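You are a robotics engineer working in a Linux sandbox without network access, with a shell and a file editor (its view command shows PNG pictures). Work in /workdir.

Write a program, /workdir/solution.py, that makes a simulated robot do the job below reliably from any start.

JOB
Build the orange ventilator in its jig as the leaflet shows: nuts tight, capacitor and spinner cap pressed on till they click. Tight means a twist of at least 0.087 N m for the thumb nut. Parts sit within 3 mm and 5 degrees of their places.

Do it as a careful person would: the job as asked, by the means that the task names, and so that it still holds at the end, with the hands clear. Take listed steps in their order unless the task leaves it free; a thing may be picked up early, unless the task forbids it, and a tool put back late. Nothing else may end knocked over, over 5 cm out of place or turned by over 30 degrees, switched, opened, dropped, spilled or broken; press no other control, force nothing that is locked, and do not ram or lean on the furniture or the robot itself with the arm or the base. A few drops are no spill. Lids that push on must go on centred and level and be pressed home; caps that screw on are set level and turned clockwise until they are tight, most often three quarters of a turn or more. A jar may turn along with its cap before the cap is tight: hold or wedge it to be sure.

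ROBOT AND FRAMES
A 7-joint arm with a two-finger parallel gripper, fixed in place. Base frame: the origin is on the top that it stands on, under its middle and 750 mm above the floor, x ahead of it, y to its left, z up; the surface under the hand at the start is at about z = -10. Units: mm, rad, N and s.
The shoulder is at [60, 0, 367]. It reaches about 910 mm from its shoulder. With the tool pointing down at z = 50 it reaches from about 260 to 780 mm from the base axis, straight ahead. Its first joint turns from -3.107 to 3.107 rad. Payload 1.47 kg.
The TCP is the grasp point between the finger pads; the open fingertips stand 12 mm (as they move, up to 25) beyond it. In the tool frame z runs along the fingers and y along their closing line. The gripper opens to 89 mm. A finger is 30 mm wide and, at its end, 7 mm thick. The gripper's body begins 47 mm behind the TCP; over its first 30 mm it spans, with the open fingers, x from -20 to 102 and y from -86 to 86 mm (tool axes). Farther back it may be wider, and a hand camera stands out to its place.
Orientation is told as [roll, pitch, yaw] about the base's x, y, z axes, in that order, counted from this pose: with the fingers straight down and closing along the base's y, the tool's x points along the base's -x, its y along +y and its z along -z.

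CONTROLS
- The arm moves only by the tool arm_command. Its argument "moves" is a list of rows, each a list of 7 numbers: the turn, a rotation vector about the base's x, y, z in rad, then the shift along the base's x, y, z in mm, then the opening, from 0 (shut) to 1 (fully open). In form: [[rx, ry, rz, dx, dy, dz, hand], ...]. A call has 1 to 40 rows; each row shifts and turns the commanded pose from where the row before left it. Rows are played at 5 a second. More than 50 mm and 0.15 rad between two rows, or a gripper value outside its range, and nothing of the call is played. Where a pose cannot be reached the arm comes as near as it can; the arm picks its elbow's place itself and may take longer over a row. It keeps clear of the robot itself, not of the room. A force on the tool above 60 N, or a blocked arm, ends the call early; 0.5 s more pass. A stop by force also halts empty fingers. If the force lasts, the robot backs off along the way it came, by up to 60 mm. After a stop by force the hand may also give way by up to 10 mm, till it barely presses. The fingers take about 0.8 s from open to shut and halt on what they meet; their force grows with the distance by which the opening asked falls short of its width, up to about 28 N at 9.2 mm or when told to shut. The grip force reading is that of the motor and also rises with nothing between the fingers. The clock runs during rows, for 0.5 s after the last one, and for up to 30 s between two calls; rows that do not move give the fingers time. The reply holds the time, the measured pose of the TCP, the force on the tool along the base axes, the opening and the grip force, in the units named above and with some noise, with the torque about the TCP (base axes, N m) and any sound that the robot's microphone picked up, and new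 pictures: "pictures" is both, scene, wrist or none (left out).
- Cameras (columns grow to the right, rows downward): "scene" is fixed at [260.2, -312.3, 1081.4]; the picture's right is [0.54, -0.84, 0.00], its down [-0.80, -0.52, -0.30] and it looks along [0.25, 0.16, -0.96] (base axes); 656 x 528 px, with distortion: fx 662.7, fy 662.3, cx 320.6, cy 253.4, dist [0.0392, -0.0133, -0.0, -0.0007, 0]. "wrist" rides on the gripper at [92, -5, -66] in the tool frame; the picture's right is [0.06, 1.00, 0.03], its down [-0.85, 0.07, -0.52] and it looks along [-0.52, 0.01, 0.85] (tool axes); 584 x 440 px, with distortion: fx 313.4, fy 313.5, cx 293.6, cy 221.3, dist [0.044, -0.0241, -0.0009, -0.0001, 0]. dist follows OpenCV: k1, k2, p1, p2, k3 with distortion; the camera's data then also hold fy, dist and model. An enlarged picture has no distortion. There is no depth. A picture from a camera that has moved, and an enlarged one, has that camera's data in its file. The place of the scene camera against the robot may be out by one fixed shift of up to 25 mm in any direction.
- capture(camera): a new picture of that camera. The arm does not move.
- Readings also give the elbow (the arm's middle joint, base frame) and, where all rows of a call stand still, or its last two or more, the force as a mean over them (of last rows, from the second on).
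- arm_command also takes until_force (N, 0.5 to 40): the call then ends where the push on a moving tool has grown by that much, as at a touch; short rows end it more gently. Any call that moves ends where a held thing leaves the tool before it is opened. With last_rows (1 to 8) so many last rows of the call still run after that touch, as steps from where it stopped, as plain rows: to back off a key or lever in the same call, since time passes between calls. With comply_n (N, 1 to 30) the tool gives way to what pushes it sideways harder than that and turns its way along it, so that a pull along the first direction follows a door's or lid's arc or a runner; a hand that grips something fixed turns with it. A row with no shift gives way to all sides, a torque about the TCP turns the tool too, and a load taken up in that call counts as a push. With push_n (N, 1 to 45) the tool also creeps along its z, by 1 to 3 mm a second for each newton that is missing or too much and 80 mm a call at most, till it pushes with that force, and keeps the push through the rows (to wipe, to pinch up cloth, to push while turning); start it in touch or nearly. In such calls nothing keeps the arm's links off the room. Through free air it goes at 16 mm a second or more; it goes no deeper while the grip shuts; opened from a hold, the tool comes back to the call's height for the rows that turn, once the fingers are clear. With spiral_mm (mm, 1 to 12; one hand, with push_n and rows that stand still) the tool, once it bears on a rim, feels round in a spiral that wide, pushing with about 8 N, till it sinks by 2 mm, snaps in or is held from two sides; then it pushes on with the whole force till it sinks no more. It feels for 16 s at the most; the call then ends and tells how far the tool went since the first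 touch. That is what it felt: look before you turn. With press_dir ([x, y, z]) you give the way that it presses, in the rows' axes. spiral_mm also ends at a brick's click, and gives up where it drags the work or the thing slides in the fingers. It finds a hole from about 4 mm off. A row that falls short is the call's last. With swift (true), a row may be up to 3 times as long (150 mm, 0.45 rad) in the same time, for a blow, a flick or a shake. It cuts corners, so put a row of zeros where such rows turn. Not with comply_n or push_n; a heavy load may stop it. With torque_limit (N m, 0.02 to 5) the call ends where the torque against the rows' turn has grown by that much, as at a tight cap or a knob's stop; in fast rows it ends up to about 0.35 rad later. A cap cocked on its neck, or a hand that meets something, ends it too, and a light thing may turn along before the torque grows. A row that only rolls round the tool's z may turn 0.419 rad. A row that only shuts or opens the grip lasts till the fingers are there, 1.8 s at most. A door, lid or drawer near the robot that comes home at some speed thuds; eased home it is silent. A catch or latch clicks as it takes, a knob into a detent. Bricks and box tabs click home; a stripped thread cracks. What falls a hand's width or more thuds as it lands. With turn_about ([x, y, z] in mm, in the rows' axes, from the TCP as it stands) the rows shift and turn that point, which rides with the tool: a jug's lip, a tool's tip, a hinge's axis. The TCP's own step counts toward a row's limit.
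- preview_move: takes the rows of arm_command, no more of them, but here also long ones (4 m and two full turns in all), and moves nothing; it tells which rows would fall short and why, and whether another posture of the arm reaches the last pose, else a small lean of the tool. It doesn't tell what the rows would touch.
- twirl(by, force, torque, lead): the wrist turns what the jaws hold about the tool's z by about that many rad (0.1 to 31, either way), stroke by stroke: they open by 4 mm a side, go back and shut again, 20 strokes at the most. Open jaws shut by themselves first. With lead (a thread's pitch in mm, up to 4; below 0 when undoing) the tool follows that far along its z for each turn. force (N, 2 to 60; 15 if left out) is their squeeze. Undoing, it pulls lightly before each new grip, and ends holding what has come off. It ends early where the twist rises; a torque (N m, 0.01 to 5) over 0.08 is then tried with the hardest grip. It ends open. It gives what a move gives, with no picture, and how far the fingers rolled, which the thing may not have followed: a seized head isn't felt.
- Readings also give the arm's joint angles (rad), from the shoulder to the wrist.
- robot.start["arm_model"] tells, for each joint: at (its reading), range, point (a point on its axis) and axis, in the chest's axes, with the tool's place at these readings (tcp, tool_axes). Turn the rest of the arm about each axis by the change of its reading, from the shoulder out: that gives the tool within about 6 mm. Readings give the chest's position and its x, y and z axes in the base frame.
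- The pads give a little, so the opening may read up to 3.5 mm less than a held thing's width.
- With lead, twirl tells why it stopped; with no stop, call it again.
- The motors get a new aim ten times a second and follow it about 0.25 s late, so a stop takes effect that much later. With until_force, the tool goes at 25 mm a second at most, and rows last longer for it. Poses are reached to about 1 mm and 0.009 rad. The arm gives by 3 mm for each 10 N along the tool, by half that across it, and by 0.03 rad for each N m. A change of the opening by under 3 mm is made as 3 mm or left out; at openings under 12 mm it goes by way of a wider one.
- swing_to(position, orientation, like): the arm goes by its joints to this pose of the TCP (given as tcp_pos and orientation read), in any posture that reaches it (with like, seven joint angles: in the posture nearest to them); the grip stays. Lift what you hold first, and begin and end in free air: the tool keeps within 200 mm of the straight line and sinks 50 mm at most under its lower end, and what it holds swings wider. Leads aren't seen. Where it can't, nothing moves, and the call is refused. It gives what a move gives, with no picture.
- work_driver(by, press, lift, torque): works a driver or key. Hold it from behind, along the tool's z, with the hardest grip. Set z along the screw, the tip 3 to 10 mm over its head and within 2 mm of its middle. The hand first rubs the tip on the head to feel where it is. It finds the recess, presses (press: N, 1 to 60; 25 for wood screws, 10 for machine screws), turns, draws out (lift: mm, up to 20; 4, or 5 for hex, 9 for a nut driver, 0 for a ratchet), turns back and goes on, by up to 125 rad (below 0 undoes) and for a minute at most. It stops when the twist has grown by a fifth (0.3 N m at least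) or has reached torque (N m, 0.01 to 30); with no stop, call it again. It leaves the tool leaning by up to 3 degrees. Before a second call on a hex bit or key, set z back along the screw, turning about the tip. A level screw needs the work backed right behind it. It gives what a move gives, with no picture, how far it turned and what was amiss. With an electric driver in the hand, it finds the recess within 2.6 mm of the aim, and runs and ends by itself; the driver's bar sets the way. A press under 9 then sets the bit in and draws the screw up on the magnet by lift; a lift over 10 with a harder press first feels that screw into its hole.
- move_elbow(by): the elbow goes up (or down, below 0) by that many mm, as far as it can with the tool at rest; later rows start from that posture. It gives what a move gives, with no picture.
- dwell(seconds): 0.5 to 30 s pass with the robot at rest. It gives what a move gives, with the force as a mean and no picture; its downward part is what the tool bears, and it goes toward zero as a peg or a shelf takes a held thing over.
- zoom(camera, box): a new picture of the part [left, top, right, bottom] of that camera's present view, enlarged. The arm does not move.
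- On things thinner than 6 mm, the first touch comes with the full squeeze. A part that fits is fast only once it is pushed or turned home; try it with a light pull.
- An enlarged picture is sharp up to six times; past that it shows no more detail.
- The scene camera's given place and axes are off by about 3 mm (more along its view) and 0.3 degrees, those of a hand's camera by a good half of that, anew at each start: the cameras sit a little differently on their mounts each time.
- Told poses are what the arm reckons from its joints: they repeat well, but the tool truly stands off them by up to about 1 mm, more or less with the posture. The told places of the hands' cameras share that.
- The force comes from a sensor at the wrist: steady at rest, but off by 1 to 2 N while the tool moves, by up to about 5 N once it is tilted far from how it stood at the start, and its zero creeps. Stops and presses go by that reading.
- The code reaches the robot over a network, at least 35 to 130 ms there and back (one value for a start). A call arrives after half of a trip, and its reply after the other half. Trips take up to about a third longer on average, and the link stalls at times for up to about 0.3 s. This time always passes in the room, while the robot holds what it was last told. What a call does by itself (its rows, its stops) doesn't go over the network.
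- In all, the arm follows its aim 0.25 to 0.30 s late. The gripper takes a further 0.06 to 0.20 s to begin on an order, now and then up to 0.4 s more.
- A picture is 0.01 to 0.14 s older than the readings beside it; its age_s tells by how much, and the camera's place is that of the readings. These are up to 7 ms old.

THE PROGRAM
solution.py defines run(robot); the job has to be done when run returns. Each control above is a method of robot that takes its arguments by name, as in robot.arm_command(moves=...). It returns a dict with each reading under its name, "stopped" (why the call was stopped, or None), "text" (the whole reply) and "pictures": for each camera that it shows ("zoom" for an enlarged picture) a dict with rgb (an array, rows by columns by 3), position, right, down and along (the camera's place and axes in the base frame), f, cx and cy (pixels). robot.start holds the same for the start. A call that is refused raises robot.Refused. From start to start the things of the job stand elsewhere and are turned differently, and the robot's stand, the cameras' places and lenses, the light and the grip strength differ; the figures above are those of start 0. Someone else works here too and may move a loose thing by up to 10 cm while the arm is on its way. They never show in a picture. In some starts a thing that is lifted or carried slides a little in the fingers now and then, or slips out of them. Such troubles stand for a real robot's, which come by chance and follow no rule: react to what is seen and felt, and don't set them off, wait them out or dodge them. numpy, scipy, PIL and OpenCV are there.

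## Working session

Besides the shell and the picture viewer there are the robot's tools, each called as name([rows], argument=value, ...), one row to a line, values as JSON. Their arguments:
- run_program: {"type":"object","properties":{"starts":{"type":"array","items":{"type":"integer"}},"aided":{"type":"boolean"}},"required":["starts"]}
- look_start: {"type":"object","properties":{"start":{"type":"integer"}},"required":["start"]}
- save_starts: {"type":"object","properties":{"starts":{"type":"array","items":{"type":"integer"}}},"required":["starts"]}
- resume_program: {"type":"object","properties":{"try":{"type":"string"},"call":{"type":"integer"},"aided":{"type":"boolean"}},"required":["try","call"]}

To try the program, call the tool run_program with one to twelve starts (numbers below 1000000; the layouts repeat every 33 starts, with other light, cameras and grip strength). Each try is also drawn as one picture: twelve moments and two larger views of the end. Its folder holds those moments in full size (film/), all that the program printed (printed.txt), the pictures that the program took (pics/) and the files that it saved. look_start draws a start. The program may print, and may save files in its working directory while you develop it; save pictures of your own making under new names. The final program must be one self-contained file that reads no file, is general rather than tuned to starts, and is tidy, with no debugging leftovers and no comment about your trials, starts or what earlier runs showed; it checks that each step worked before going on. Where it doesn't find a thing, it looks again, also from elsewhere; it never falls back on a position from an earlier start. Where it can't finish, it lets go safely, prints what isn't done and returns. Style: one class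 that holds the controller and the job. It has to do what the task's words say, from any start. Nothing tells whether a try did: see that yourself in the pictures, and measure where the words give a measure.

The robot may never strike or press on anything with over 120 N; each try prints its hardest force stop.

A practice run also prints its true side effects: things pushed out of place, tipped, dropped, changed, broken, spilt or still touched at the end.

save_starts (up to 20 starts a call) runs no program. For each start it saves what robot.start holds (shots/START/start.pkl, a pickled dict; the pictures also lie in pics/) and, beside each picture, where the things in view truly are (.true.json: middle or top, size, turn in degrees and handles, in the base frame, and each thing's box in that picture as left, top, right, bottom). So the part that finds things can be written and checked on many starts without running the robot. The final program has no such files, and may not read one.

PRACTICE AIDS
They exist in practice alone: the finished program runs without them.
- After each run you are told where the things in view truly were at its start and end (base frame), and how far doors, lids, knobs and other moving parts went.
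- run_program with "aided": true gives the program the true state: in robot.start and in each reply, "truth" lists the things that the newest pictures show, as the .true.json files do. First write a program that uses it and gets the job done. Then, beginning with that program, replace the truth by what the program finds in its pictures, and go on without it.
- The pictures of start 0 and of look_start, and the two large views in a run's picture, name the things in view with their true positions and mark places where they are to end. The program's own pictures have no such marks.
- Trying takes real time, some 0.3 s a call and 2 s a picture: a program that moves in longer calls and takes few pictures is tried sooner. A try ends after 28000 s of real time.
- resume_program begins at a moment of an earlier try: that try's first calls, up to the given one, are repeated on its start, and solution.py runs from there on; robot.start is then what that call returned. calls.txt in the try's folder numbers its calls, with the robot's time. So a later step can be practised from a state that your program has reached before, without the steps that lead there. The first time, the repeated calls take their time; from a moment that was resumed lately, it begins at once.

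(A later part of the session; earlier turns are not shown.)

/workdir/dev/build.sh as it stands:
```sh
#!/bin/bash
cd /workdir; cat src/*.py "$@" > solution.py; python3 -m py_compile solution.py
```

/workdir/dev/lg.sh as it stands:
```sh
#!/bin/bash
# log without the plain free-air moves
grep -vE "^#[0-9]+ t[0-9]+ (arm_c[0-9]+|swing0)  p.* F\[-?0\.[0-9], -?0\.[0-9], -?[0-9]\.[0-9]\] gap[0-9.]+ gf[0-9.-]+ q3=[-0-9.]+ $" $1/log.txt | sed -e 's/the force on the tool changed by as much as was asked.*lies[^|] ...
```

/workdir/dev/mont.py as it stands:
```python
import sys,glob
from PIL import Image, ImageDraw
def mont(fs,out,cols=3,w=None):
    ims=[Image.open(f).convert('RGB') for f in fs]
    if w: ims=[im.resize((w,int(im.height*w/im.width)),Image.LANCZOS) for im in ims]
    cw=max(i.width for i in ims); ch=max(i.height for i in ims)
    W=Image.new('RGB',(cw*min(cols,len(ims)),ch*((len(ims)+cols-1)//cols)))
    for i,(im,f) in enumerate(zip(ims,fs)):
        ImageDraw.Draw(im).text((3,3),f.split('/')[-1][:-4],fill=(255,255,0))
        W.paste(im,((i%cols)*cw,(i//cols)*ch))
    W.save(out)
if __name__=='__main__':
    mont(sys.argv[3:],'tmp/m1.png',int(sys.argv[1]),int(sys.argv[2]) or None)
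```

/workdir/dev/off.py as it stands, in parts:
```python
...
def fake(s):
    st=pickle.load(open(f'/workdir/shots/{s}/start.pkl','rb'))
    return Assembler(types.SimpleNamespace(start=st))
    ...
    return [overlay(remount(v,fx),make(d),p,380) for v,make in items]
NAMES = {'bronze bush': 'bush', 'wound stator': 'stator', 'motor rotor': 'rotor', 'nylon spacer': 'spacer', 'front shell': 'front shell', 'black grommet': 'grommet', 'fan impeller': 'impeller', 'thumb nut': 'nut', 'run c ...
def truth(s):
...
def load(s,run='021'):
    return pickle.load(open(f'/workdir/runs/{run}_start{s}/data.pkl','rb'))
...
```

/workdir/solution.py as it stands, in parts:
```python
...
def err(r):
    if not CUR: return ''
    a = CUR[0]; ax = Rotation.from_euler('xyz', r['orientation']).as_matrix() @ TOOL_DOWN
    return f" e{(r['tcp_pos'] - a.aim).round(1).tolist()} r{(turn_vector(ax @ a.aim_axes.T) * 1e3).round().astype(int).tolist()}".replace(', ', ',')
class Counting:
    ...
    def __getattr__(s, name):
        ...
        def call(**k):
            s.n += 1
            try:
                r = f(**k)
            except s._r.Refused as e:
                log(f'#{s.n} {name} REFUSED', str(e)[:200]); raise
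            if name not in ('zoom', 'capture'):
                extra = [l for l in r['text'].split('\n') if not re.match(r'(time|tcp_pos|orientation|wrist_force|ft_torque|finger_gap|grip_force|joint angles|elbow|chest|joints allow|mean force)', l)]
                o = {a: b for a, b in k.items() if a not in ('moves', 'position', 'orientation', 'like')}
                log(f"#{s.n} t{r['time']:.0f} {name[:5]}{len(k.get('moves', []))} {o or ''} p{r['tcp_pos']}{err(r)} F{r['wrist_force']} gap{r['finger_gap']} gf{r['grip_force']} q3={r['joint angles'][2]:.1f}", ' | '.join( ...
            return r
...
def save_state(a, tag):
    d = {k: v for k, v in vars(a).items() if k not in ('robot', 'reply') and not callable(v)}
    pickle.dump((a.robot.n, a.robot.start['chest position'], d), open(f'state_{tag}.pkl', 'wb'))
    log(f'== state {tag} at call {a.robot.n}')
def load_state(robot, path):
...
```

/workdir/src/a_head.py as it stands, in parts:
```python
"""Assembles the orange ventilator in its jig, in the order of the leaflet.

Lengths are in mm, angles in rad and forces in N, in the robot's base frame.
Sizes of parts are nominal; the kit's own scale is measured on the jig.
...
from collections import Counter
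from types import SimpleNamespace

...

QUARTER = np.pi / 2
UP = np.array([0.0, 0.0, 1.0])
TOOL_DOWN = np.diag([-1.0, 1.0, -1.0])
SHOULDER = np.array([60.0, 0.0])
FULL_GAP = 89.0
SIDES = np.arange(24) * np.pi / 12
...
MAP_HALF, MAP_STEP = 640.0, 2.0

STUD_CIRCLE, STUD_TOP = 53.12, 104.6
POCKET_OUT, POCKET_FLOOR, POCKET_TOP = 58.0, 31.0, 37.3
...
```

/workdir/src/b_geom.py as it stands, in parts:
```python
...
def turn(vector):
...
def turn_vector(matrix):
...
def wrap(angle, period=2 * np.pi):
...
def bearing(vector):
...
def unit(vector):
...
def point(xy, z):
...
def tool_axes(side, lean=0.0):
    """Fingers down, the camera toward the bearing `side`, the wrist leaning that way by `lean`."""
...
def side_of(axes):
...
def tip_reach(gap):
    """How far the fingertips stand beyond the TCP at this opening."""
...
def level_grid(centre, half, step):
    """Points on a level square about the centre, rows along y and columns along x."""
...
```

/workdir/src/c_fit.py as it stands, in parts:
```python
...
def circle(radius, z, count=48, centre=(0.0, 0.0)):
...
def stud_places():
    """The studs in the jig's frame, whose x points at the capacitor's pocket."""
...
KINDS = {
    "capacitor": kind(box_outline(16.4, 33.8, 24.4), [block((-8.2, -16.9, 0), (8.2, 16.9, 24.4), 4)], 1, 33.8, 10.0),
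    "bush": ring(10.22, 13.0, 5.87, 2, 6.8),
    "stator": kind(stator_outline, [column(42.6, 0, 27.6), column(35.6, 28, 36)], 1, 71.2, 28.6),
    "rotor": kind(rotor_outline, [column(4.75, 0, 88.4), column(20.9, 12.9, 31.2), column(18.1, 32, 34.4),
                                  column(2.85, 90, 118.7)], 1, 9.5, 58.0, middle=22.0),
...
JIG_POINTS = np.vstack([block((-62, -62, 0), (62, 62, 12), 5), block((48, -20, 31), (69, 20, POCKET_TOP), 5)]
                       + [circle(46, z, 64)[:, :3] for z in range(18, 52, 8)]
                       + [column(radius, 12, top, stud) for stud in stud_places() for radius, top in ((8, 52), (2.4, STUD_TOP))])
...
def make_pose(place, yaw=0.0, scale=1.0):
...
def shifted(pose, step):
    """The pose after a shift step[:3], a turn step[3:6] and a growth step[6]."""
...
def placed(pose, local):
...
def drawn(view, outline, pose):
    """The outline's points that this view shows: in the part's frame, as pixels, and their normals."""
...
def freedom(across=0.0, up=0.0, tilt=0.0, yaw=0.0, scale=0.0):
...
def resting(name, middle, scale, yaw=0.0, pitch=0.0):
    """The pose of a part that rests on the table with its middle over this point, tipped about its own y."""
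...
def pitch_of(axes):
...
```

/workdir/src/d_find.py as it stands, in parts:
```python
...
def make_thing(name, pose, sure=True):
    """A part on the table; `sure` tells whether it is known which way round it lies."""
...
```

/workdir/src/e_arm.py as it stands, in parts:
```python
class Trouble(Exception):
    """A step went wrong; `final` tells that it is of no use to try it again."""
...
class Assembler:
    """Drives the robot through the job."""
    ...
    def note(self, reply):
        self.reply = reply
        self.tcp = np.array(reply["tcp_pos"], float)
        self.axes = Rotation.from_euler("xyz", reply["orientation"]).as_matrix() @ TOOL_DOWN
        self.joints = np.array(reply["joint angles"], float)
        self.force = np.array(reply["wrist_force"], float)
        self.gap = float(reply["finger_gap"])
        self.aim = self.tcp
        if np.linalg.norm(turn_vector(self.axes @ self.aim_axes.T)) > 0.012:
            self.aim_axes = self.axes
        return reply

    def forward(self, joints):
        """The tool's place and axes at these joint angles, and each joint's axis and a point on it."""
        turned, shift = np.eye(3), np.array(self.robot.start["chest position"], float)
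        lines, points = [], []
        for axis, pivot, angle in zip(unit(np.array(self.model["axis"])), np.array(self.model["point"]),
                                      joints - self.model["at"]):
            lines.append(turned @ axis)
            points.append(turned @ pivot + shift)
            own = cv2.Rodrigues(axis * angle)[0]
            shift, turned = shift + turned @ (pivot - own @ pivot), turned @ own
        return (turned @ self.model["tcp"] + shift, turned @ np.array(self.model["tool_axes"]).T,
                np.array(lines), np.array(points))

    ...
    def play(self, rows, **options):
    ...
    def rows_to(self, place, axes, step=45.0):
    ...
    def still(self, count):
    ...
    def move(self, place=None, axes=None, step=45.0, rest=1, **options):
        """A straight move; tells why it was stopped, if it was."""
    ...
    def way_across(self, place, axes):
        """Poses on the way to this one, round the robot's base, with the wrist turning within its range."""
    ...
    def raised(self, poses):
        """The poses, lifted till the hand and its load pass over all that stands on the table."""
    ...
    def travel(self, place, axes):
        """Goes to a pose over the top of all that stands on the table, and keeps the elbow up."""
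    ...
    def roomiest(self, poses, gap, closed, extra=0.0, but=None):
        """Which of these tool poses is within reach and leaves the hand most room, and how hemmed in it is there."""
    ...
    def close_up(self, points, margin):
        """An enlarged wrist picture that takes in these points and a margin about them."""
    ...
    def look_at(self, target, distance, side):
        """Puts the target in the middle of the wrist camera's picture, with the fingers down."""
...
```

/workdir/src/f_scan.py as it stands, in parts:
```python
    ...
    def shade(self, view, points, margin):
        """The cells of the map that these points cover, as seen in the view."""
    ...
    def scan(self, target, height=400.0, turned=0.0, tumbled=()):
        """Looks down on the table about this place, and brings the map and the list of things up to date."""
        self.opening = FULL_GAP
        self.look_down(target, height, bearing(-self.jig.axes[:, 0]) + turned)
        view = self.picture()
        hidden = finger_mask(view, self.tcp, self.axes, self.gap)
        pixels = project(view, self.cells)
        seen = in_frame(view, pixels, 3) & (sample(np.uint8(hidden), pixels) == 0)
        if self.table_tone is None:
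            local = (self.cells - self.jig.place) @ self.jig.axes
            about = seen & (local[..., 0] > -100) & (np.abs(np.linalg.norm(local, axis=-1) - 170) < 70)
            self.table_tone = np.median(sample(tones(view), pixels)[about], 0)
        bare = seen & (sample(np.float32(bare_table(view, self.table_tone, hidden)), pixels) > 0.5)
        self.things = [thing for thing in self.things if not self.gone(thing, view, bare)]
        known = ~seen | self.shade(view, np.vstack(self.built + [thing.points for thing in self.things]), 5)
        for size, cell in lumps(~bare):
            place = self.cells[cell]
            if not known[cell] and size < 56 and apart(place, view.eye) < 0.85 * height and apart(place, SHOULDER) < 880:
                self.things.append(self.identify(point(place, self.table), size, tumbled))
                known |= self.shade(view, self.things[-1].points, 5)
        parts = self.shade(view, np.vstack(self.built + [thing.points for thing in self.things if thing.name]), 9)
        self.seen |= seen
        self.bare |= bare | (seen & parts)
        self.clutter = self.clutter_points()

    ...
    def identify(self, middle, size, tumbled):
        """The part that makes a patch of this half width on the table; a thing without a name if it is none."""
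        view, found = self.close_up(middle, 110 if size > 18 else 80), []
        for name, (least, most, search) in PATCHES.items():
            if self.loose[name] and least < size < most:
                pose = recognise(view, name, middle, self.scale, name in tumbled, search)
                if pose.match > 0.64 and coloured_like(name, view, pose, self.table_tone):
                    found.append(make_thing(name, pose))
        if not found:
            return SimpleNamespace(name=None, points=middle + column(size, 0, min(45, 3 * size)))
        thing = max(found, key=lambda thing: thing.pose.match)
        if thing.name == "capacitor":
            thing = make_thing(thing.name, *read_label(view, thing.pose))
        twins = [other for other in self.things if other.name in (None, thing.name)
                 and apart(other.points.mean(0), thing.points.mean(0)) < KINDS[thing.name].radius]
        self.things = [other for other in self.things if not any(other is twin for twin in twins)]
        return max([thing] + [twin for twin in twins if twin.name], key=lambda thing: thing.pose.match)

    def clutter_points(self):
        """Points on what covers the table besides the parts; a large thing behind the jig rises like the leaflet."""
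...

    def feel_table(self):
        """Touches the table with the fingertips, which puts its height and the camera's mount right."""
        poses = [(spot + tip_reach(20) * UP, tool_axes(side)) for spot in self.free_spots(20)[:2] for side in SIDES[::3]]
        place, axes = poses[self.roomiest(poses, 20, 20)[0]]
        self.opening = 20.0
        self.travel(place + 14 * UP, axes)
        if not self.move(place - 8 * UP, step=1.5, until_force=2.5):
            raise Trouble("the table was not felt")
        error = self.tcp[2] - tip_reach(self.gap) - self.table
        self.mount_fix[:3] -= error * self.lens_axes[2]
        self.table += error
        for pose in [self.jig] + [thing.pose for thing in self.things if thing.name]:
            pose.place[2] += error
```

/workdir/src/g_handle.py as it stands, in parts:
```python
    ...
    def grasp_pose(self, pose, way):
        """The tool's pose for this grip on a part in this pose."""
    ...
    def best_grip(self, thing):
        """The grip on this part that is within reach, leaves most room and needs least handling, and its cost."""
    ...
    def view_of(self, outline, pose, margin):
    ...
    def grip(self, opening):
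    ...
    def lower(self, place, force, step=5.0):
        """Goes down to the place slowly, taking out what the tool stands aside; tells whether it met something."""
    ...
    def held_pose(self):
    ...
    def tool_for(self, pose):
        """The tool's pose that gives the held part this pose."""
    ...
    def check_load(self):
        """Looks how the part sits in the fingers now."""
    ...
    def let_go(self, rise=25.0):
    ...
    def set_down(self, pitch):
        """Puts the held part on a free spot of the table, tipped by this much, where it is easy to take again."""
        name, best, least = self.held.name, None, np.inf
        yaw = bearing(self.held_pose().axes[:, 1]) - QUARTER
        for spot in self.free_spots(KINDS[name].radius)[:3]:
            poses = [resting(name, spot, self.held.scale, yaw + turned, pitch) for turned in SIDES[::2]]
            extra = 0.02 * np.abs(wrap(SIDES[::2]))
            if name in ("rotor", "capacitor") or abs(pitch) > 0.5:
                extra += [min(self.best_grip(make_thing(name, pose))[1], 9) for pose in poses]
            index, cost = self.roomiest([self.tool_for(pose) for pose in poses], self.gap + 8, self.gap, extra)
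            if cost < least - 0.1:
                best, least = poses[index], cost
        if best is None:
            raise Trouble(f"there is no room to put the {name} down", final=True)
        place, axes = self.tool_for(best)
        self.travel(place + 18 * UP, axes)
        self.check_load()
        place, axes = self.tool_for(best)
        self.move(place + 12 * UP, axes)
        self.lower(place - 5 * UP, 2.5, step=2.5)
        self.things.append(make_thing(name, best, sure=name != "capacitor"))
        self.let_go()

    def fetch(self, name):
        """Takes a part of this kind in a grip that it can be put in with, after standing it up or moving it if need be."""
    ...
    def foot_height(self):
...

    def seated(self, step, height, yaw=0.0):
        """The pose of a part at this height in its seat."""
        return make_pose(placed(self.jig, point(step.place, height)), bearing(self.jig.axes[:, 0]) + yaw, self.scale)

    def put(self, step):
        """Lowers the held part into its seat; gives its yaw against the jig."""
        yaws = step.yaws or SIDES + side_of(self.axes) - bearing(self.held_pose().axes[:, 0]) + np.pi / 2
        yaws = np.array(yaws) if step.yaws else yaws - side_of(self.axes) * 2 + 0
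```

```bash
cd /workdir && dev/lg.sh runs/017_start3 230 | tail -32 | cut -c1-200; ls runs/017_start3/*.jpg | tail -12; python3 dev/mont.py 4 300 $(ls runs/017_start3/*.jpg | tail -8)
```

```text
#248 t412 arm_c23 {'until_force': 1.5} p[734.8, -177.3, 37.7] e[0.1,0.3,16.4] r[0,0,2] F[0.2, 0.4, 1.0] gap48.6 gf0.3 q3=0.3 stopped in row 9: F
==> side 68.78889196510723 tips 18.439752225532708
#251 t417 arm_c22 {'until_force': 1.5} p[736.1, -177.6, 37.8] e[1.4,-0.0,16.5] r[0,0,-1] F[0.1, 0.4, 1.2] gap48.6 gf0.3 q3=0.3 stopped in row 9: F
==> side 78.58647026184428 tips 18.539752225532702
  fit2 measure match 0.93 at [ 733.7  -177.25   -3.86] moved [ 0.04 -0.05  0.  ] turn [ 0.  0. -0.] scale 0.997
#258 t427 arm_c4 {'until_force': 4.0} p[734.5, -177.2, 36.7] e[0.8,0.1,2.5] r[1,-2,0] F[-0.6, 0.5, 3.3] gap56.0 gf0.1 q3=0.1 
#259 t429 arm_c1  p[736.4, -177.7, 41.4] e[1.9,-0.5,4.7] r[1,-3,0] F[-0.9, 1.2, 9.6] gap0.0 gf22.2 q3=0.1 
  fit3 take match 0.07 at [ 733.51 -178.06   -3.86] moved [-0.19 -0.81  0.  ] turn [0. 0. 0.] scale 0.994
#261 t430 arm_c2  p[732.9, -176.9, 47.6] e[-3.5,0.8,-8.8] r[3,2,0] F[0.0, 0.4, 0.2] gap0.0 gf22.1 q3=0.1 stopped in row 2: the held thing left the tool; the commanded pose is now the measured one
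  fit4 sight match 0.07 at [ 525.36 -104.35  149.69] moved [ 0.2   0.04 -0.48] turn [ 0.57 -0.5  -0.  ] scale 0.994
  fit5 sight match 0.24 at [ 525.78 -104.87   19.14] moved [ 0.06 -0.02  0.  ] turn [0. 0. 0.] scale 1.001
  aside [  0.19  -0.98 145.95]
#268 t440 arm_c18 {'until_force': 8} p[526.7, -102.2, 163.4] e[0.2,-0.2,17.5] r[-4,6,-1] F[0.1, 0.9, 0.7] gap0.0 gf22.2 q3=0.2 stopped in row 14: F
  ==> foot at [ -0.11  -0.38 121.55] in kit units 121.41455350561542
== state imp at call 274
  fit7 measure match 0.83 at [ 516.99 -290.93   -3.86] moved [-0.02 -0.01  0.  ] turn [ 0.  0. -0.] scale 0.997
#280 t458 arm_c7 {'until_force': 4.0} p[516.9, -291.5, 23.8] e[-0.1,-0.6,-0.0] r[4,1,-2] F[0.0, 0.5, 0.3] gap42.3 gf0.0 q3=-0.0 
  fit8 take match 0.68 at [ 516.64 -291.21   -3.86] moved [-0.36 -0.28  0.  ] turn [0. 0. 0.] scale 0.989
  fit9 sight match 0.67 at [ 525.61 -104.52  153.56] moved [-0.65  0.33 -0.78] turn [-0.47 -0.54 -0.  ] scale 0.989
  fit10 sight match 0.77 at [ 526.32 -104.75   19.14] moved [0.6 0.1 0. ] turn [0. 0. 0.] scale 1.001
  aside [ -0.12   0.03 145.72]
#290 t469 arm_c13 {'until_force': 8} p[527.0, -105.2, 159.0] e[0.6,-0.5,18.1] r[2,-1,1] F[0.2, 0.2, 0.9] gap28.0 gf27.3 q3=0.1 stopped in row 9: F
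  ==> foot at [  0.68  -0.47 134.12] in kit units 133.9677664492861
== state capon at call 290
#291 t471 arm_c5 {'push_n': 15} p[529.1, -105.7, 159.0] e[2.1,-0.5,0.0] r[0,-4,1] F[-2.9, 0.2, 14.3] gap28.0 gf27.8 q3=0.1 
  foot 134.1153307624406
#292 t472 arm_c5 {'push_n': 25} p[529.9, -106.4, 158.5] e[0.8,-0.7,-0.5] r[-4,-6,1] F[-6.6, -0.2, 23.5] gap28.0 gf27.3 q3=0.1 
  foot 133.61598309446288
#293 t474 arm_c5 {'push_n': 35} p[530.6, -106.7, 158.2] e[0.7,-0.3,-0.3] r[-3,-11,1] F[-10.7, 1.1, 34.6] gap28.0 gf28.0 q3=0.1 
  foot 133.3168164599334
#294 t476 arm_c5 {'push_n': 45} p[532.2, -107.8, 149.5] e[1.6,-1.1,-8.7] r[-5,-14,1] F[-11.1, -0.2, 39.7] gap28.0 gf28.2 q3=0.1 heard: snap
  foot 124.61824717036512
runs/017_start3/fit001.jpg
runs/017_start3/fit002.jpg
runs/017_start3/fit003.jpg
runs/017_start3/fit004.jpg
runs/017_start3/fit005.jpg
runs/017_start3/fit006.jpg
runs/017_start3/fit007.jpg
runs/017_start3/fit008.jpg
runs/017_start3/fit009.jpg
runs/017_start3/fit010.jpg
runs/017_start3/fit011.jpg
```

View /workdir/tmp/m1.png

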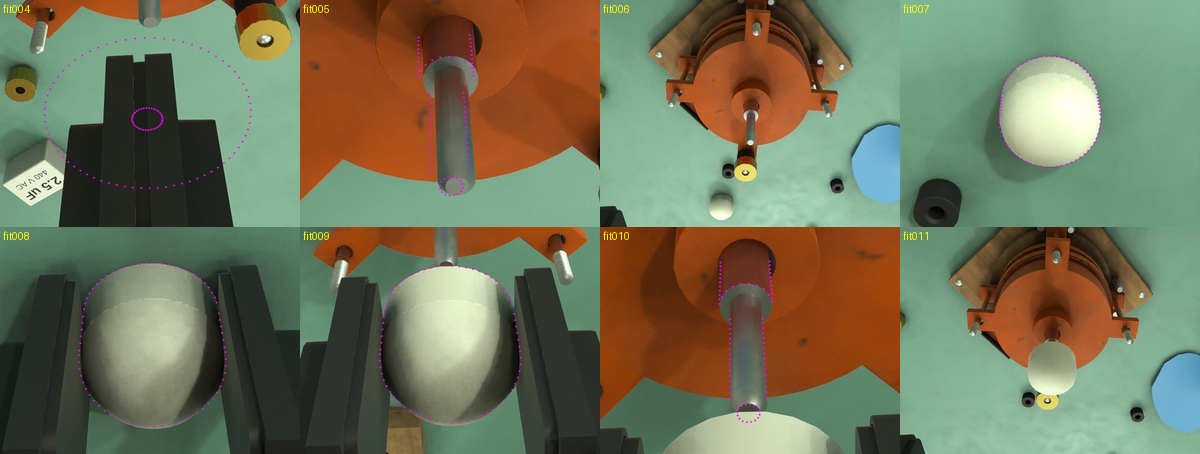

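```bash
cd /workdir && cat >> src/d_hand.py <<'EOF'


# ---------------------------------------------------------------- grips and seats

def make_grip(offset, lean, width, tips, spot, pitch=None, past=None, cost=0.0):
    """A way to take a part.

    The camera stands `offset` round from the part's y. The lowest corner of the pads is `tips` over the table and
    `past` beyond the part's point `spot`. With `pitch` the grip only serves to set the part down elsewhere, tipped so.
    """
    if past is None:
        past = np.clip(2 / np.tan(abs(lean) + 1e-6), 3, 15)
    return SimpleNamespace(offset=offset, lean=lean, width=width, tips=tips, spot=spot, pitch=pitch, past=past, cost=cost)


def upright_grips(name, sure):
    """Grips on a standing part that it can be put in with."""
    part = KINDS[name]
    if name == "impeller":
        return [make_grip(np.radians(offset + third), lean, part.width, tips, (0, 0, 0), past=3.5, cost=cost)
                for offset, lean, tips, cost in ((-37, -0.65, 10.0, 0.0), (-100, -0.3, 13.0, 0.3)) for third in (0, 120, 240)]
    if name == "capacitor":
        return [make_grip(offset, 0.0, part.width, part.tips, (5, 0, 0), cost=cost)
                for offset, cost in ((-QUARTER, 0.0), (QUARTER, 0.3))[:1 + sure]]
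    return [make_grip(offset, lean, part.width, part.tips, (0, 0, 0), cost=0.3 * abs(lean))
            for offset in (SIDES[3::6] if name == "front shell" else SIDES)
            for lean in ((0.0, -0.25, -0.5, -0.7, 0.25, 0.45) if name == "rotor" else (0.0,))]


def tipping_grip(name, pose):
    """The leaning grip on a lying part that stands it up when the hand leans the other way."""
    part, pitch = KINDS[name], pitch_of(pose.axes)
    goal = -QUARTER if abs(pitch) > 2.4 else 0.0
    top = unit(pose.axes @ turn([0.0, -goal, 0.0]) @ UP * [1, 1, 0])
    offset, angle = bearing(-top) - bearing(pose.axes[:, 1]), abs(wrap(pitch - goal))
    if name == "rotor":
        shaft = 60 * pose.axes[2, 2] - (part.points @ pose.axes[2]).min()
        return make_grip(offset, 0.7 - angle, part.width, max(shaft - 12, 2.0), (0, 0, 60), past=0.0)
    along, lean = part.points @ pose.axes.T @ top, 0.61 - angle
    reach = min(along.max(), along.min() + 1.5 + 30 * np.cos(lean))
    return make_grip(offset, lean, part.width, 1.5, reach * top @ pose.axes, goal, past=0.0)


def grips(name, pose, sure):
    """All ways to take a part in this pose; those that only carry it to a better place cost more."""
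    part, pitch = KINDS[name], pitch_of(pose.axes)
    upright = abs(pitch) < 0.5
    ways = upright_grips(name, sure) if upright else [tipping_grip(name, pose)]
    if name == "capacitor":
        holds = [(offset, 33.8, 2.0) for offset in (-QUARTER, QUARTER)]
        holds += [(offset, 16.4 if abs(np.cos(pitch)) > 0.5 else 24.4, 2.0) for offset in (0, np.pi)]
    elif not upright:
        holds = [(offset, 2 * part.radius, part.radius / 3) for offset in (-QUARTER, QUARTER)]
    else:
        holds = [(offset, part.width, part.tips if part.radius > 20 else 1.5) for offset in SIDES]
    if upright and name in ("rotor", "impeller"):
        return ways
    return ways + [make_grip(offset, lean, width, tips, part.middle * UP, pitch, cost=0.6 + 0.3 * abs(lean))
                   for offset, width, tips in holds for lean in (0.0, -0.25, -0.5, -0.75, 0.25, 0.45)]


def make_step(name, entry, home, mark, lift=0.0, place=(0.0, 0.0), force=5.0, yaws=(), drop=0.0):
    """A step of the leaflet.

    The part's foot enters its seat at the height `entry` and ends at `home`, or `drop` over it where it falls the rest.
    `mark` is the outline, `lift` over the table, by which the seat is sighted; `yaws` are the turns that fit.
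    """
    return SimpleNamespace(name=name, entry=entry, home=home, mark=mark, lift=lift, place=place, force=force, yaws=yaws, drop=drop)


STEPS = [make_step("capacitor", POCKET_TOP, POCKET_FLOOR, pocket_outline, place=(POCKET_OUT, 0.0), yaws=(0.0,)),
         make_step("bush", 26.1, 21.2, seat_outline, force=6.0),
         make_step("stator", 52.0, 28.3, jig_outline, force=10.0),
         make_step("rotor", 62.0, 22.9, jig_outline, force=6.0),
         make_step("spacer", 142.0, 57.4, shaft_outline, 22.9, drop=10.5),
         make_step("bush", 142.0, 69.2, shaft_outline, 22.9),
         make_step("front shell", 142.0, 50.4, studs_outline, force=12.0, yaws=tuple(SIDES[3::6])),
         *[make_step(name, STUD_TOP, home, partial(thread_edges, stud=stud), place=stud[:2], force=3.5)
           for name, home in (("grommet", 82.6), ("nut", 98.2)) for stud in stud_places()],
         make_step("impeller", 142.0, 111.4, shaft_outline, 22.9, force=6.0),
         make_step("cap", 142.0, 134.0, hub_outline, 111.4)]
EOF
sed -i 's/^from types import SimpleNamespace/from functools import partial\nfrom types import SimpleNamespace/' src/a_head.py
python3 - <<'EOF'
p='/workdir/src/g_handle.py'; s=open(p).read()
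a=s.index("    def seated(self")
s=s[:a]+'''    def seated(self, step, height, yaw=0.0):
        """The pose of a part at this height over its seat, turned so against the jig."""
        return make_pose(placed(self.jig, point(step.place, height)), bearing(self.jig.axes[:, 0]) + yaw, self.scale)

    def put(self, step):
        """Lowers the held part into its seat; gives its turn against the jig."""
        yaws = step.yaws or SIDES + bearing(self.held_pose().axes[:, 1]) - QUARTER - side_of(self.axes)
        end = step.home + step.drop
        index = self.roomiest([self.tool_for(self.seated(step, end, yaw)) for yaw in yaws], self.gap + 8, self.gap)[0]
        if index is None:
            self.set_down(0.0)
            raise Trouble(f"the {step.name} cannot be put in with this grip")
        yaw, mark = yaws[index], shifted(self.jig, np.r_[step.lift * self.scale * UP, 0, 0, 0, 0])
        for _ in range(3):
            self.travel(*self.tool_for(self.seated(step, step.entry + 18, yaw)))
            self.check_load()
            seen = fit([self.view_of(step.mark, mark, 5)], step.mark, mark, freedom(across=0.7))
            aside = (seen.place - mark.place) * (seen.match > 0.3)
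            place, axes = self.tool_for(self.seated(step, step.entry + 4, yaw))
            self.move(place + aside, axes, step=10, rest=2)
            place = self.tool_for(self.seated(step, end - (0 if step.drop else 4), yaw))[0] + aside
            self.lower(place, step.force, step=2.5)
            if self.foot_height() > end + 2:
                self.play(self.still(3), push_n=step.force + 6, spiral_mm=3, press_dir=[0, 0, -1])
                self.lower(point(self.tcp, place[2]), step.force + 4, step=2.5)
            if self.foot_height() < end + 2:
                return yaw
            self.move(self.aim + (step.entry + 18 - self.foot_height()) * self.scale * UP, step=8)
        raise Trouble(f"the {step.name} does not go into its seat")
'''
open(p,'w').write(s)
EOF
cat > src/h_job.py <<'EOF'

    # ------------------------------------------------------------ the job

    def seen_seated(self, step, yaw):
        """The part's pose in its seat as the wrist camera sees it from here."""
        part, pose = KINDS[step.name], self.seated(step, step.home, yaw)
        return fit([self.view_of(part.outline, pose, 8)], part.outline, pose, freedom(across=0.5, up=3))

    def tighten(self, step):
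        """Runs the nut in the fingers down its stud till it is tight."""
        self.held = None
        for _ in range(6):
            self.note(self.robot.twirl(by=31, force=15, torque=0.16, lead=0.7))
            self.opening = self.gap
            if "torque" in (self.reply["stopped"] or "") or "rose to the torque" in self.reply["text"]:
                self.move(self.aim + 25 * UP, step=10.0, rest=0)
                return
        raise Trouble("a nut does not come tight")

    def press(self, step, yaw):
        """Presses the part home with the shut fingertips."""
        top = self.seated(step, step.home + KINDS[step.name].height).place + tip_reach(0) * UP
        poses = [(top, tool_axes(bearing(self.jig.axes[:, 0]) + side)) for side in SIDES[::3]]
        axes = poses[self.roomiest(poses, 0, 0)[0]][1]
        self.grip(0.0)
        self.travel(top + 15 * UP, axes)
        self.lower(top - 8 * UP, 3.0, step=2.5)
        for depth in (8, 12, 16):
            start = self.tcp
            self.play(self.rows_to(start - depth * UP, axes, 1.0) + self.still(2))
            heard = "heard" in self.reply["text"]
            self.move(start + 3 * UP)
            if heard:
                break
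            self.lower(top - 8 * UP, 3.0, step=2.5)
        self.move(self.aim + 25 * UP)
        self.grip(50.0)

    def do(self, step):
        self.fetch(step.name)
        yaw = self.put(step)
        if step.name == "nut":
            self.tighten(step)
        else:
            self.let_go()
        if step.name in ("capacitor", "cap"):
            self.press(step, yaw)
        self.seen_seated(step, yaw)
        self.loose[step.name] -= 1
        self.built.append(placed(self.seated(step, step.home, yaw), KINDS[step.name].points))

    def recover(self):
        """Frees the hand after a step went wrong."""
        self.move(self.aim + 30 * UP, step=10)
        if self.held:
            self.set_down(0.0)
        self.grip(FULL_GAP)

    def attempt(self, action, *arguments, tries=5):
        for left in reversed(range(tries)):
            try:
                return action(*arguments)
            except Trouble as trouble:
                print(trouble)
                if trouble.final or not left:
                    raise
                self.recover()
EOF
cat > dev/harness.py <<'EOF'


# ================= dev harness
import pickle, traceback, os, re, sys
np.set_printoptions(precision=2, suppress=True, linewidth=200)
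LOG = open('log.txt', 'w')
def log(*a):
    print(*a, file=LOG, flush=True)
CUR = []
TRUTH = {}
NAMES = {'bronze bush': 'bush', 'wound stator': 'stator', 'motor rotor': 'rotor', 'nylon spacer': 'spacer', 'front shell': 'front shell', 'black grommet': 'grommet', 'fan impeller': 'impeller', 'thumb nut': 'nut', 'run capacitor': 'capacitor', 'spinner cap': 'cap'}
_note = Assembler.note
def note(self, reply):
    CUR[:] = [self]; return _note(self, reply)
Assembler.note = note
def err(r):
    if not CUR: return ''
    a = CUR[0]; ax = Rotation.from_euler('xyz', r['orientation']).as_matrix() @ TOOL_DOWN
    return f" e{(r['tcp_pos'] - a.aim).round(1).tolist()} r{(turn_vector(ax @ a.aim_axes.T) * 1e3).round().astype(int).tolist()}".replace(', ', ',')
class Counting:
    def __init__(s, robot, n=0, chest=None):
        s._r, s.n, s.start, s.Refused = robot, n, robot.start, robot.Refused
    def __getattr__(s, name):
        f = getattr(s._r, name)
        def call(**k):
            s.n += 1
            try:
                r = f(**k)
            except s._r.Refused as e:
                log(f'#{s.n} {name} REFUSED', str(e)[:200]); raise
            if name in ('zoom', 'capture'): TRUTH['last'] = r.get('truth')
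            else:
                extra = [l for l in r['text'].split('\n') if not re.match(r'(time|tcp_pos|orientation|wrist_force|ft_torque|finger_gap|grip_force|joint angles|elbow|chest|joints allow|mean force|truth)', l)]
                o = {a: b for a, b in k.items() if a not in ('moves', 'position', 'orientation', 'like', 'press_dir')}
                log(f"#{s.n} t{r['time']:.0f} {name[:5]}{len(k.get('moves', []))} {o or ''} p{r['tcp_pos']}{err(r)} F{r['wrist_force']} gap{r['finger_gap']} gf{r['grip_force']} q3={r['joint angles'][2]:.1f}", ' | '.join(extra)[:400])
            return r
        return call
_fit = fit
FITS = [0]
def snap(rgb, w=420):
    FITS[0] += 1
    cv2.imwrite(f'f{FITS[0]:03d}.jpg', cv2.resize(rgb, (w, rgb.shape[0] * w // rgb.shape[1]), interpolation=cv2.INTER_AREA)[..., ::-1]); return FITS[0]
def fit(views, outline, pose, *a, **k):
    r = _fit(views, outline, pose, *a, **k)
    who = sys._getframe(1).f_code.co_name
    if who == 'recognise': return r
    im = views[0].rgb.copy()
    for u, v in drawn(views[0], outline, r)[1]:
        cv2.circle(im, (int(u * 16), int(v * 16)), 20, (255, 0, 255), -1, cv2.LINE_AA, 4)
    n = snap(im); t = ''
    name = [k for k, v in KINDS.items() if v.outline is outline]
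    if name and TRUTH.get('last'):
        c = placed(r, KINDS[name[0]].height / 2 * UP); L = TRUTH['last']; L = L['things'] if isinstance(L, dict) else L
        ds = [np.array(x.get('middle', x.get('top'))) - c for x in L if NAMES.get(x['name']) == name[0]]
        if ds: t = f'true-est {min(ds, key=np.linalg.norm)}'
    log(f'  f{n} {who} {name[0] if name else ""} m{r.match:.2f} at {r.place} moved {r.place - pose.place} turn {np.degrees(turn_vector(r.axes @ pose.axes.T)).round(1)} s{r.scale:.3f} {t}')
    return r
def traced(name, after=None, before=None):
    f = getattr(Assembler, name)
    def g(self, *a, **k):
        if before: log(before(self, *a, **k))
        r = f(self, *a, **k)
        if after: log(after(self, r, *a, **k))
        return r
    setattr(Assembler, name, g)
def things_text(a):
    return ' '.join(f"{t.name}({t.points.mean(0)[0]:.0f},{t.points.mean(0)[1]:.0f}{',p%.0f' % np.degrees(pitch_of(t.pose.axes)) if t.name and abs(pitch_of(t.pose.axes)) > .3 else ''})" for t in a.things)
traced('identify', lambda a, r, m, size, t: f"  id size {size:.0f} at {m[:2]} -> {r.name} {r.pose.match if r.name else 0:.2f}")
traced('survey', lambda a, r: '  things ' + things_text(a))
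traced('take', lambda a, w, t: f"  took {t.name} off {np.degrees(wrap(w.offset)):.0f} lean {w.lean:.2f} tips {w.tips:.1f} pitch {w.pitch} gap {a.gap} held {a.held.place}")
traced('put', lambda a, r, s: f"  put {s.name} foot {a.foot_height():.1f} (home {s.home}) aside {(a.held_pose().place - a.seated(s, 0).place)[:2]}")
traced('feel_table', lambda a, r: f"  table {a.table:.2f} scale {a.scale:.3f} fix {a.mount_fix}")
traced('do', before=lambda a, s: f"== STEP {[k for k, x in enumerate(STEPS) if x is s][0]} {s.name}")
_T = Trouble.__init__
def _Ti(self, text, final=False):
    log('  !! TROUBLE', text); _T(self, text, final)
Trouble.__init__ = _Ti
def lean_views(x):
    if isinstance(x, SimpleNamespace) and hasattr(x, 'tones'): x.tones = None; x.edges = {}
    elif isinstance(x, dict): [lean_views(v) for v in x.values()]
    elif isinstance(x, (list, tuple)): [lean_views(v) for v in x]
    return x
def save_state(a, tag):
    d = {k: v for k, v in vars(a).items() if k not in ('robot', 'reply', 'cells') and not callable(v)}
    d['clutter'] = np.float32(d['clutter']); d['cell0'] = None if a.cells is None else a.cells[0, 0, 2]
    import gzip; pickle.dump((a.robot.n, a.robot.start['chest position'], lean_views(d)), gzip.open(f'state_{tag}.pkl', 'wb'))
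    log(f'== state {tag} at call {a.robot.n}')
def load_state(robot, path):
    import gzip; n, chest, d = pickle.load(gzip.open(path, 'rb'))
    a = Assembler.__new__(Assembler); vars(a).update(d)
    a.robot = Counting(robot, n); a.reply = robot.start; CUR[:] = [a]
    a.cells = a.jig.place + level_grid(6 * UP, MAP_HALF, MAP_STEP) @ a.jig.axes.T; a.cells[..., 2] = a.cell0
    return a
def guarded(f):
    def run(robot):
        try:
            f(robot)
        except Exception:
            log(traceback.format_exc()); print(traceback.format_exc()[-500:])
    return run
def peek(a, z=60, side=2, half=75):
    a.opening = 89; a.look_at(a.jig.place + z * UP, 230, bearing(a.jig.place[:2] - SHOULDER) + side); v = a.close_up(a.jig.place + z * UP, half)
    log('  peek f%d' % snap(v.rgb, 600)); return v
def prepare(robot):
    a = Assembler(Counting(robot)); a.attempt(a.find_jig); a.attempt(a.survey); a.attempt(a.feel_table); save_state(a, 0); return a
def steps(a, which):
    for k in which:
        a.attempt(a.do, STEPS[k]); save_state(a, k + 1)
EOF
cat > dev/t1.py <<'EOF'
@guarded
def run(robot):
    a = prepare(robot)
    steps(a, [0]); peek(a, 40, 2.0, 70)
    steps(a, [1, 2, 3]); peek(a)
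EOF
dev/build.sh dev/harness.py dev/t1.py && python3 - <<'EOF'
import sys; sys.path.insert(0,'/workdir/dev')
exec(open('/workdir/dev/off.py').read())
import time
a=fake(0); d=load(0)
a.jig=d['jig']; a.table=a.jig.place[2]; a.scale=a.jig.scale; a.bare=d['bare']; a.seen=d['seen']
a.cells=a.jig.place+level_grid(6*UP,MAP_HALF,MAP_STEP)@a.jig.axes.T
a.built=[placed(a.jig,JIG_POINTS)]; a.clutter=a.clutter_points()
print(len(a.clutter))
for name,pitch in (('capacitor',-QUARTER),('capacitor',0),('capacitor',np.pi),('rotor',QUARTER+.21),('rotor',0),('bush',0),('bush',QUARTER),('impeller',0)):
  for xy in ((396,-60),(220,-120),(760,-300)):
    t=make_thing(name,resting(name,point(xy,a.table),a.scale,0.4,pitch)); t0=time.time()
    w,c=a.best_grip(t)
    print(name,round(pitch,2),xy,None if w is None else (round(np.degrees(wrap(w.offset))),round(w.lean,2),w.pitch,round(w.tips,1),a.grasp_pose(t.pose,w)[0]),round(c,2),round(time.time()-t0,1))
t0=time.time(); W=a.raised(a.raised([(a.aim,a.aim_axes),*a.way_across(point((600,100),50),tool_axes(1))])); print(time.time()-t0,[round(p[2]) for p,_ in W])
EOF
```

```text
21952
capacitor -1.57 (396, -60) (90, -0.25, -1.5707963267948963, 2.0, array([395.48, -60.22,  21.62])) 5.31 0.1
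capacitor -1.57 (220, -120) (-90, 0.45, -1.5707963267948963, 2.0, array([ 221.3 , -119.45,   22.73])) 0.75 0.2
capacitor -1.57 (760, -300) (-180, -0.5, -1.5707963267948963, 2.0, array([ 758.97, -297.56,   23.32])) 0.76 0.1
capacitor 0 (396, -60) (90, -0.25, -0.0, 2.0, array([395.48, -60.22,  21.62])) 5.31 0.1
capacitor 0 (220, -120) (-90, 0.45, -0.0, 2.0, array([ 221.3 , -119.45,   22.73])) 0.75 0.2
capacitor 0 (760, -300) (-180, -0.5, -0.0, 2.0, array([ 758.94, -297.49,   23.46])) 0.76 0.2
capacitor 3.14 (396, -60) (90, -0.25, 3.141592653589793, 2.0, array([395.48, -60.22,  21.62])) 5.31 0.1
capacitor 3.14 (220, -120) (-90, 0.45, 3.141592653589793, 2.0, array([ 221.3 , -119.45,   22.73])) 0.75 0.2
capacitor 3.14 (760, -300) (-180, -0.5, 3.141592653589793, 2.0, array([ 758.94, -297.49,   23.46])) 0.76 0.1
rotor 1.78 (396, -60) (90, -0.25, 1.7807963267948965, np.float64(7.0), array([395.3 , -60.3 ,  25.84])) 2.39 0.1
rotor 1.78 (220, -120) (-90, 0.45, 1.7807963267948965, np.float64(7.0), array([ 220.99, -119.58,   27.01])) 0.75 0.1
rotor 1.78 (760, -300) (90, 0.45, 1.7807963267948965, np.float64(7.0), array([ 759.01, -300.42,   27.01])) 4.78 0.1
rotor 0 (396, -60) (-135, 0.25, None, 58.0, array([395.62, -59.84,  78.47])) 0.08 0.7
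rotor 0 (220, -120) (-150, 0.25, None, 58.0, array([ 219.67, -119.75,   78.47])) 0.08 1.0
rotor 0 (760, -300) (-135, -0.25, None, 58.0, array([ 760.38, -300.16,   78.47])) 0.08 0.6
bush 0 (396, -60) (-60, 0.25, -0.0, 1.5, array([395.76, -60.32,  21.76])) 0.9 0.8
bush 0 (220, -120) (-135, 0.45, -0.0, 1.5, array([ 221.58, -120.64,   22.83])) 0.74 1.1
bush 0 (760, -300) (-180, -0.5, -0.0, 1.5, array([ 758.95, -297.51,   22.91])) 0.77 0.8
bush 1.57 (396, -60) (90, -0.25, 1.5707963267948963, np.float64(3.4), array([395.63, -60.16,  23.67])) 6.95 0.1
bush 1.57 (220, -120) (-90, 0.45, 1.5707963267948963, np.float64(3.4), array([ 221.57, -119.34,   24.74])) 0.75 0.1
bush 1.57 (760, -300) (90, 0.45, 1.5707963267948963, np.float64(3.4), array([ 758.43, -300.66,   24.74])) 3.74 0.1
impeller 0 (396, -60) (140, -0.3, None, 13.0, array([394.9 , -63.57,  32.31])) 0.54 0.0
impeller 0 (220, -120) None inf 0.0
impeller 0 (760, -300) (-100, -0.3, None, 13.0, array([ 763.64, -299.17,   32.31])) 1.64 0.0
0.04733014106750488 [254, 247, 240, 233, 227, 220, 213, 206, 199, 193, 186, 179, 172, 165, 159, 152, 145, 138, 138, 138, 138, 138, 138, 138, 138, 138, 144, 165, 187, 208, 229]
```

run_program(starts=[0,8], aided=true)

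```text
start 0: the program ran to its end; ended at 48 s after 29 calls; force stops 0; side effects: none; picture: runs/022_start0/film.png
truly, at the start (base frame, mm): bronze bush middle [294.0, 6.0, -3.0], turned 50.0 degrees; bronze bush middle [681.0, -26.0, -3.0], turned 5.0 degrees; wound stator middle [475.0, 120.0, 8.0], turned 86.0 degrees; motor rotor middle [261.0, -202.0, 50.0], turned -95.0 degrees; nylon spacer middle [652.0, -394.0, -4.0], turned 11.0 degrees; front shell middle [354.0, 224.0, 13.0], turned -21.0 degrees; black grommet middle [579.0, -163.0, -5.0], turned -67.0 degrees; black grommet middle [545.0, -299.0, -5.0], turned -1.0 degrees; black grommet middle [354.0, 6.0, -5.0], turned 175.0 degrees; black grommet middle [722.0, -329.0, -5.0], turned -127.0 degrees; fan impeller middle [719.0, -179.0, 1.0], turned 163.0 degrees; thumb nut middle [532.0, -201.0, -4.0], turned 122.0 degrees; thumb nut middle [426.0, 39.0, -4.0], turned 177.0 degrees; thumb nut middle [644.0, -461.0, -4.0], turned -41.0 degrees; thumb nut middle [388.0, -72.0, -4.0], turned 114.0 degrees; run capacitor middle [396.0, -21.0, -1.0], turned -69.0 degrees
truly, at the end (base frame, mm): bronze bush middle [294.0, 6.0, -3.0], turned 50.0 degrees; bronze bush middle [681.0, -26.0, -3.0], turned 5.0 degrees; wound stator middle [475.0, 120.0, 8.0], turned 86.0 degrees; motor rotor middle [261.0, -202.0, 50.0], turned -95.0 degrees; nylon spacer middle [652.0, -394.0, -4.0], turned 11.0 degrees; front shell middle [354.0, 224.0, 13.0], turned -21.0 degrees; black grommet middle [579.0, -163.0, -5.0], turned -67.0 degrees; black grommet middle [545.0, -299.0, -5.0], turned -1.0 degrees; black grommet middle [354.0, 6.0, -5.0], turned 175.0 degrees; black grommet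 middle [722.0, -329.0, -5.0], turned -127.0 degrees; fan impeller middle [719.0, -179.0, 1.0], turned 163.0 degrees; thumb nut middle [532.0, -201.0, -4.0], turned 122.0 degrees; thumb nut middle [426.0, 39.0, -4.0], turned 177.0 degrees; thumb nut middle [644.0, -461.0, -4.0], turned -41.0 degrees; thumb nut middle [388.0, -72.0, -4.0], turned 114.0 degrees; run capacitor middle [396.0, -21.0, -1.0], turned -69.0 degrees
              ~~~~~~~~~^^^^^^^^^^
  File "solution.py", line 1367, in attempt
    return action(*arguments)
  File "solution.py", line 1434, in g
    r = f(self, *a, **k)
  File "solution.py", line 1082, in survey
    self.scan(placed(self.jig, (40, aside, 0)), 480)
    ~~~~~~~~~^^^^^^^^^^^^^^^^^^^^^^^^^^^^^^^^^^^^^^^
  File "solution.py", line 1027, in scan
    known |= self.shade(view, self.things[-1].points, 5)
                              ~~~~~~~~~~~^^^^
IndexError: list index out of range

start 8: the program ran to its end; ended at 43 s after 31 calls; force stops 0; side effects: none; picture: runs/022_start8/film.png
truly, at the start (base frame, mm): bronze bush middle [389.0, 134.0, 0.0], turned -103.0 degrees; bronze bush middle [648.0, 105.0, 0.0], turned -39.0 degrees; wound stator middle [358.0, 209.0, 11.0], turned -16.0 degrees; motor rotor middle [272.0, 409.0, 8.0], turned -8.0 degrees; nylon spacer middle [220.0, 180.0, -1.0], turned 128.0 degrees; front shell middle [389.0, 330.0, 17.0], turned -5.0 degrees; black grommet middle [811.0, 37.0, -2.0], turned 148.0 degrees; black grommet middle [516.0, 65.0, -2.0], turned 165.0 degrees; black grommet middle [599.0, 211.0, -2.0], turned -156.0 degrees; black grommet middle [623.0, -28.0, -2.0], turned -173.0 degrees; fan impeller middle [752.0, 269.0, 3.0], turned -14.0 degrees;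 thumb nut middle [717.0, -1.0, -1.0], turned -20.0 degrees; thumb nut middle [681.0, 93.0, -1.0], turned 163.0 degrees; thumb nut middle [649.0, 142.0, -1.0], turned 1.0 degrees; thumb nut middle [279.0, 56.0, -1.0], turned 28.0 degrees; run capacitor middle [457.0, 81.0, 2.0], turned -1.0 degrees
truly, at the end (base frame, mm): bronze bush middle [389.0, 134.0, 0.0], turned -103.0 degrees; bronze bush middle [648.0, 105.0, 0.0], turned -39.0 degrees; wound stator middle [358.0, 209.0, 11.0], turned -16.0 degrees; motor rotor middle [272.0, 409.0, 8.0], turned -8.0 degrees; nylon spacer middle [220.0, 180.0, -1.0], turned 128.0 degrees; front shell middle [389.0, 330.0, 17.0], turned -5.0 degrees; black grommet middle [811.0, 37.0, -2.0], turned 148.0 degrees; black grommet middle [516.0, 65.0, -2.0], turned 165.0 degrees; black grommet middle [599.0, 211.0, -2.0], turned -156.0 degrees; black grommet middle [623.0, -28.0, -2.0], turned -173.0 degrees; fan impeller middle [752.0, 269.0, 3.0], turned -14.0 degrees; thumb nut middle [717.0, -1.0, -1.0], turned -20.0 degrees; thumb nut middle [681.0, 93.0, -1.0], turned 163.0 degrees; thumb nut middle [649.0, 142.0, -1.0], turned 1.0 degrees; thumb nut middle [279.0, 56.0, -1.0], turned 28.0 degrees; run capacitor middle [457.0, 81.0, 2.0], turned -1.0 degrees
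              ~~~~~~~~~^^^^^^^^^^
  File "solution.py", line 1367, in attempt
    return action(*arguments)
  File "solution.py", line 1434, in g
    r = f(self, *a, **k)
  File "solution.py", line 1082, in survey
    self.scan(placed(self.jig, (40, aside, 0)), 480)
    ~~~~~~~~~^^^^^^^^^^^^^^^^^^^^^^^^^^^^^^^^^^^^^^^
  File "solution.py", line 1027, in scan
    known |= self.shade(view, self.things[-1].points, 5)
                              ~~~~~~~~~~~^^^^
IndexError: list index out of range
```

```bash
cd /workdir && python3 - <<'EOF'
p='src/f_scan.py'; s=open(p).read()
s=s.replace('''                self.things.append(self.identify(point(place, self.table), size, tumbled))
                known |= self.shade(view, self.things[-1].points, 5)
''','''                thing = self.identify(point(place, self.table), size, tumbled)
                self.things.append(thing)
                known |= self.shade(view, thing.points, 5)
''')
open(p,'w').write(s)
EOF
dev/build.sh dev/harness.py dev/t1.py; python3 -m pyflakes solution.py 2>/dev/null | head; dev/lg.sh runs/022_start0 200 | head -20
```

```text
#3 t15 move_0 {'by': 150} p[501.7, -139.6, 254.2] e[-0.1,-0.1,-0.2] r[0,0,7] F[-0.1, 0.1, -0.2] gap89.0 gf0.0 q3=-0.4 out of reach, approached as far as the arm can: row 1
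  f1 sight_jig  m1.00 at [515.41 -89.35  -6.29] moved [ 0.16  0.13 -0.29] turn [0. 0. 0.] s0.990 
  f2 sight_jig  m0.97 at [515.45 -89.54  -6.65] moved [ 0.05 -0.18 -0.36] turn [0.  0.  0.9] s0.996 
#17 t33 move_0 {'by': 150} p[472.8, -167.9, 254.2] e[0.1,0.0,0.1] r[1,-2,8] F[-0.2, 0.3, -0.3] gap89.0 gf0.0 q3=-0.3 out of reach, approached as far as the arm can: row 1
  f3 find_jig  m0.90 at [515.9  -91.47  -8.17] moved [ 0.45 -1.93 -1.52] turn [0.  0.  0.3] s1.006 
#26 t47 move_0 {'by': 150} p[463.8, -156.5, 367.3] e[0.0,1.1,0.4] r[4,-2,5] F[-0.1, 0.0, 0.0] gap89.0 gf0.0 q3=-0.5 out of reach, approached as far as the arm can: row 1
  id size 50 at [346.58 237.28] -> front shell 0.83
Traceback (most recent call last):
  File "solution.py", line 1469, in run
    f(robot)
    ~^^^^^^^
  File "solution.py", line 1483, in run
    a = prepare(robot)
  File "solution.py", line 1477, in prepare
    a = Assembler(Counting(robot)); a.attempt(a.find_jig); a.attempt(a.survey); a.attempt(a.feel_table); save_state(a, 0); return a
                                                           ~~~~~~~~~^^^^^^^^^^
  File "solution.py", line 1367, in attempt
    return action(*arguments)
  File "solution.py", line 1434, in g
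    r = f(self, *a, **k)
```

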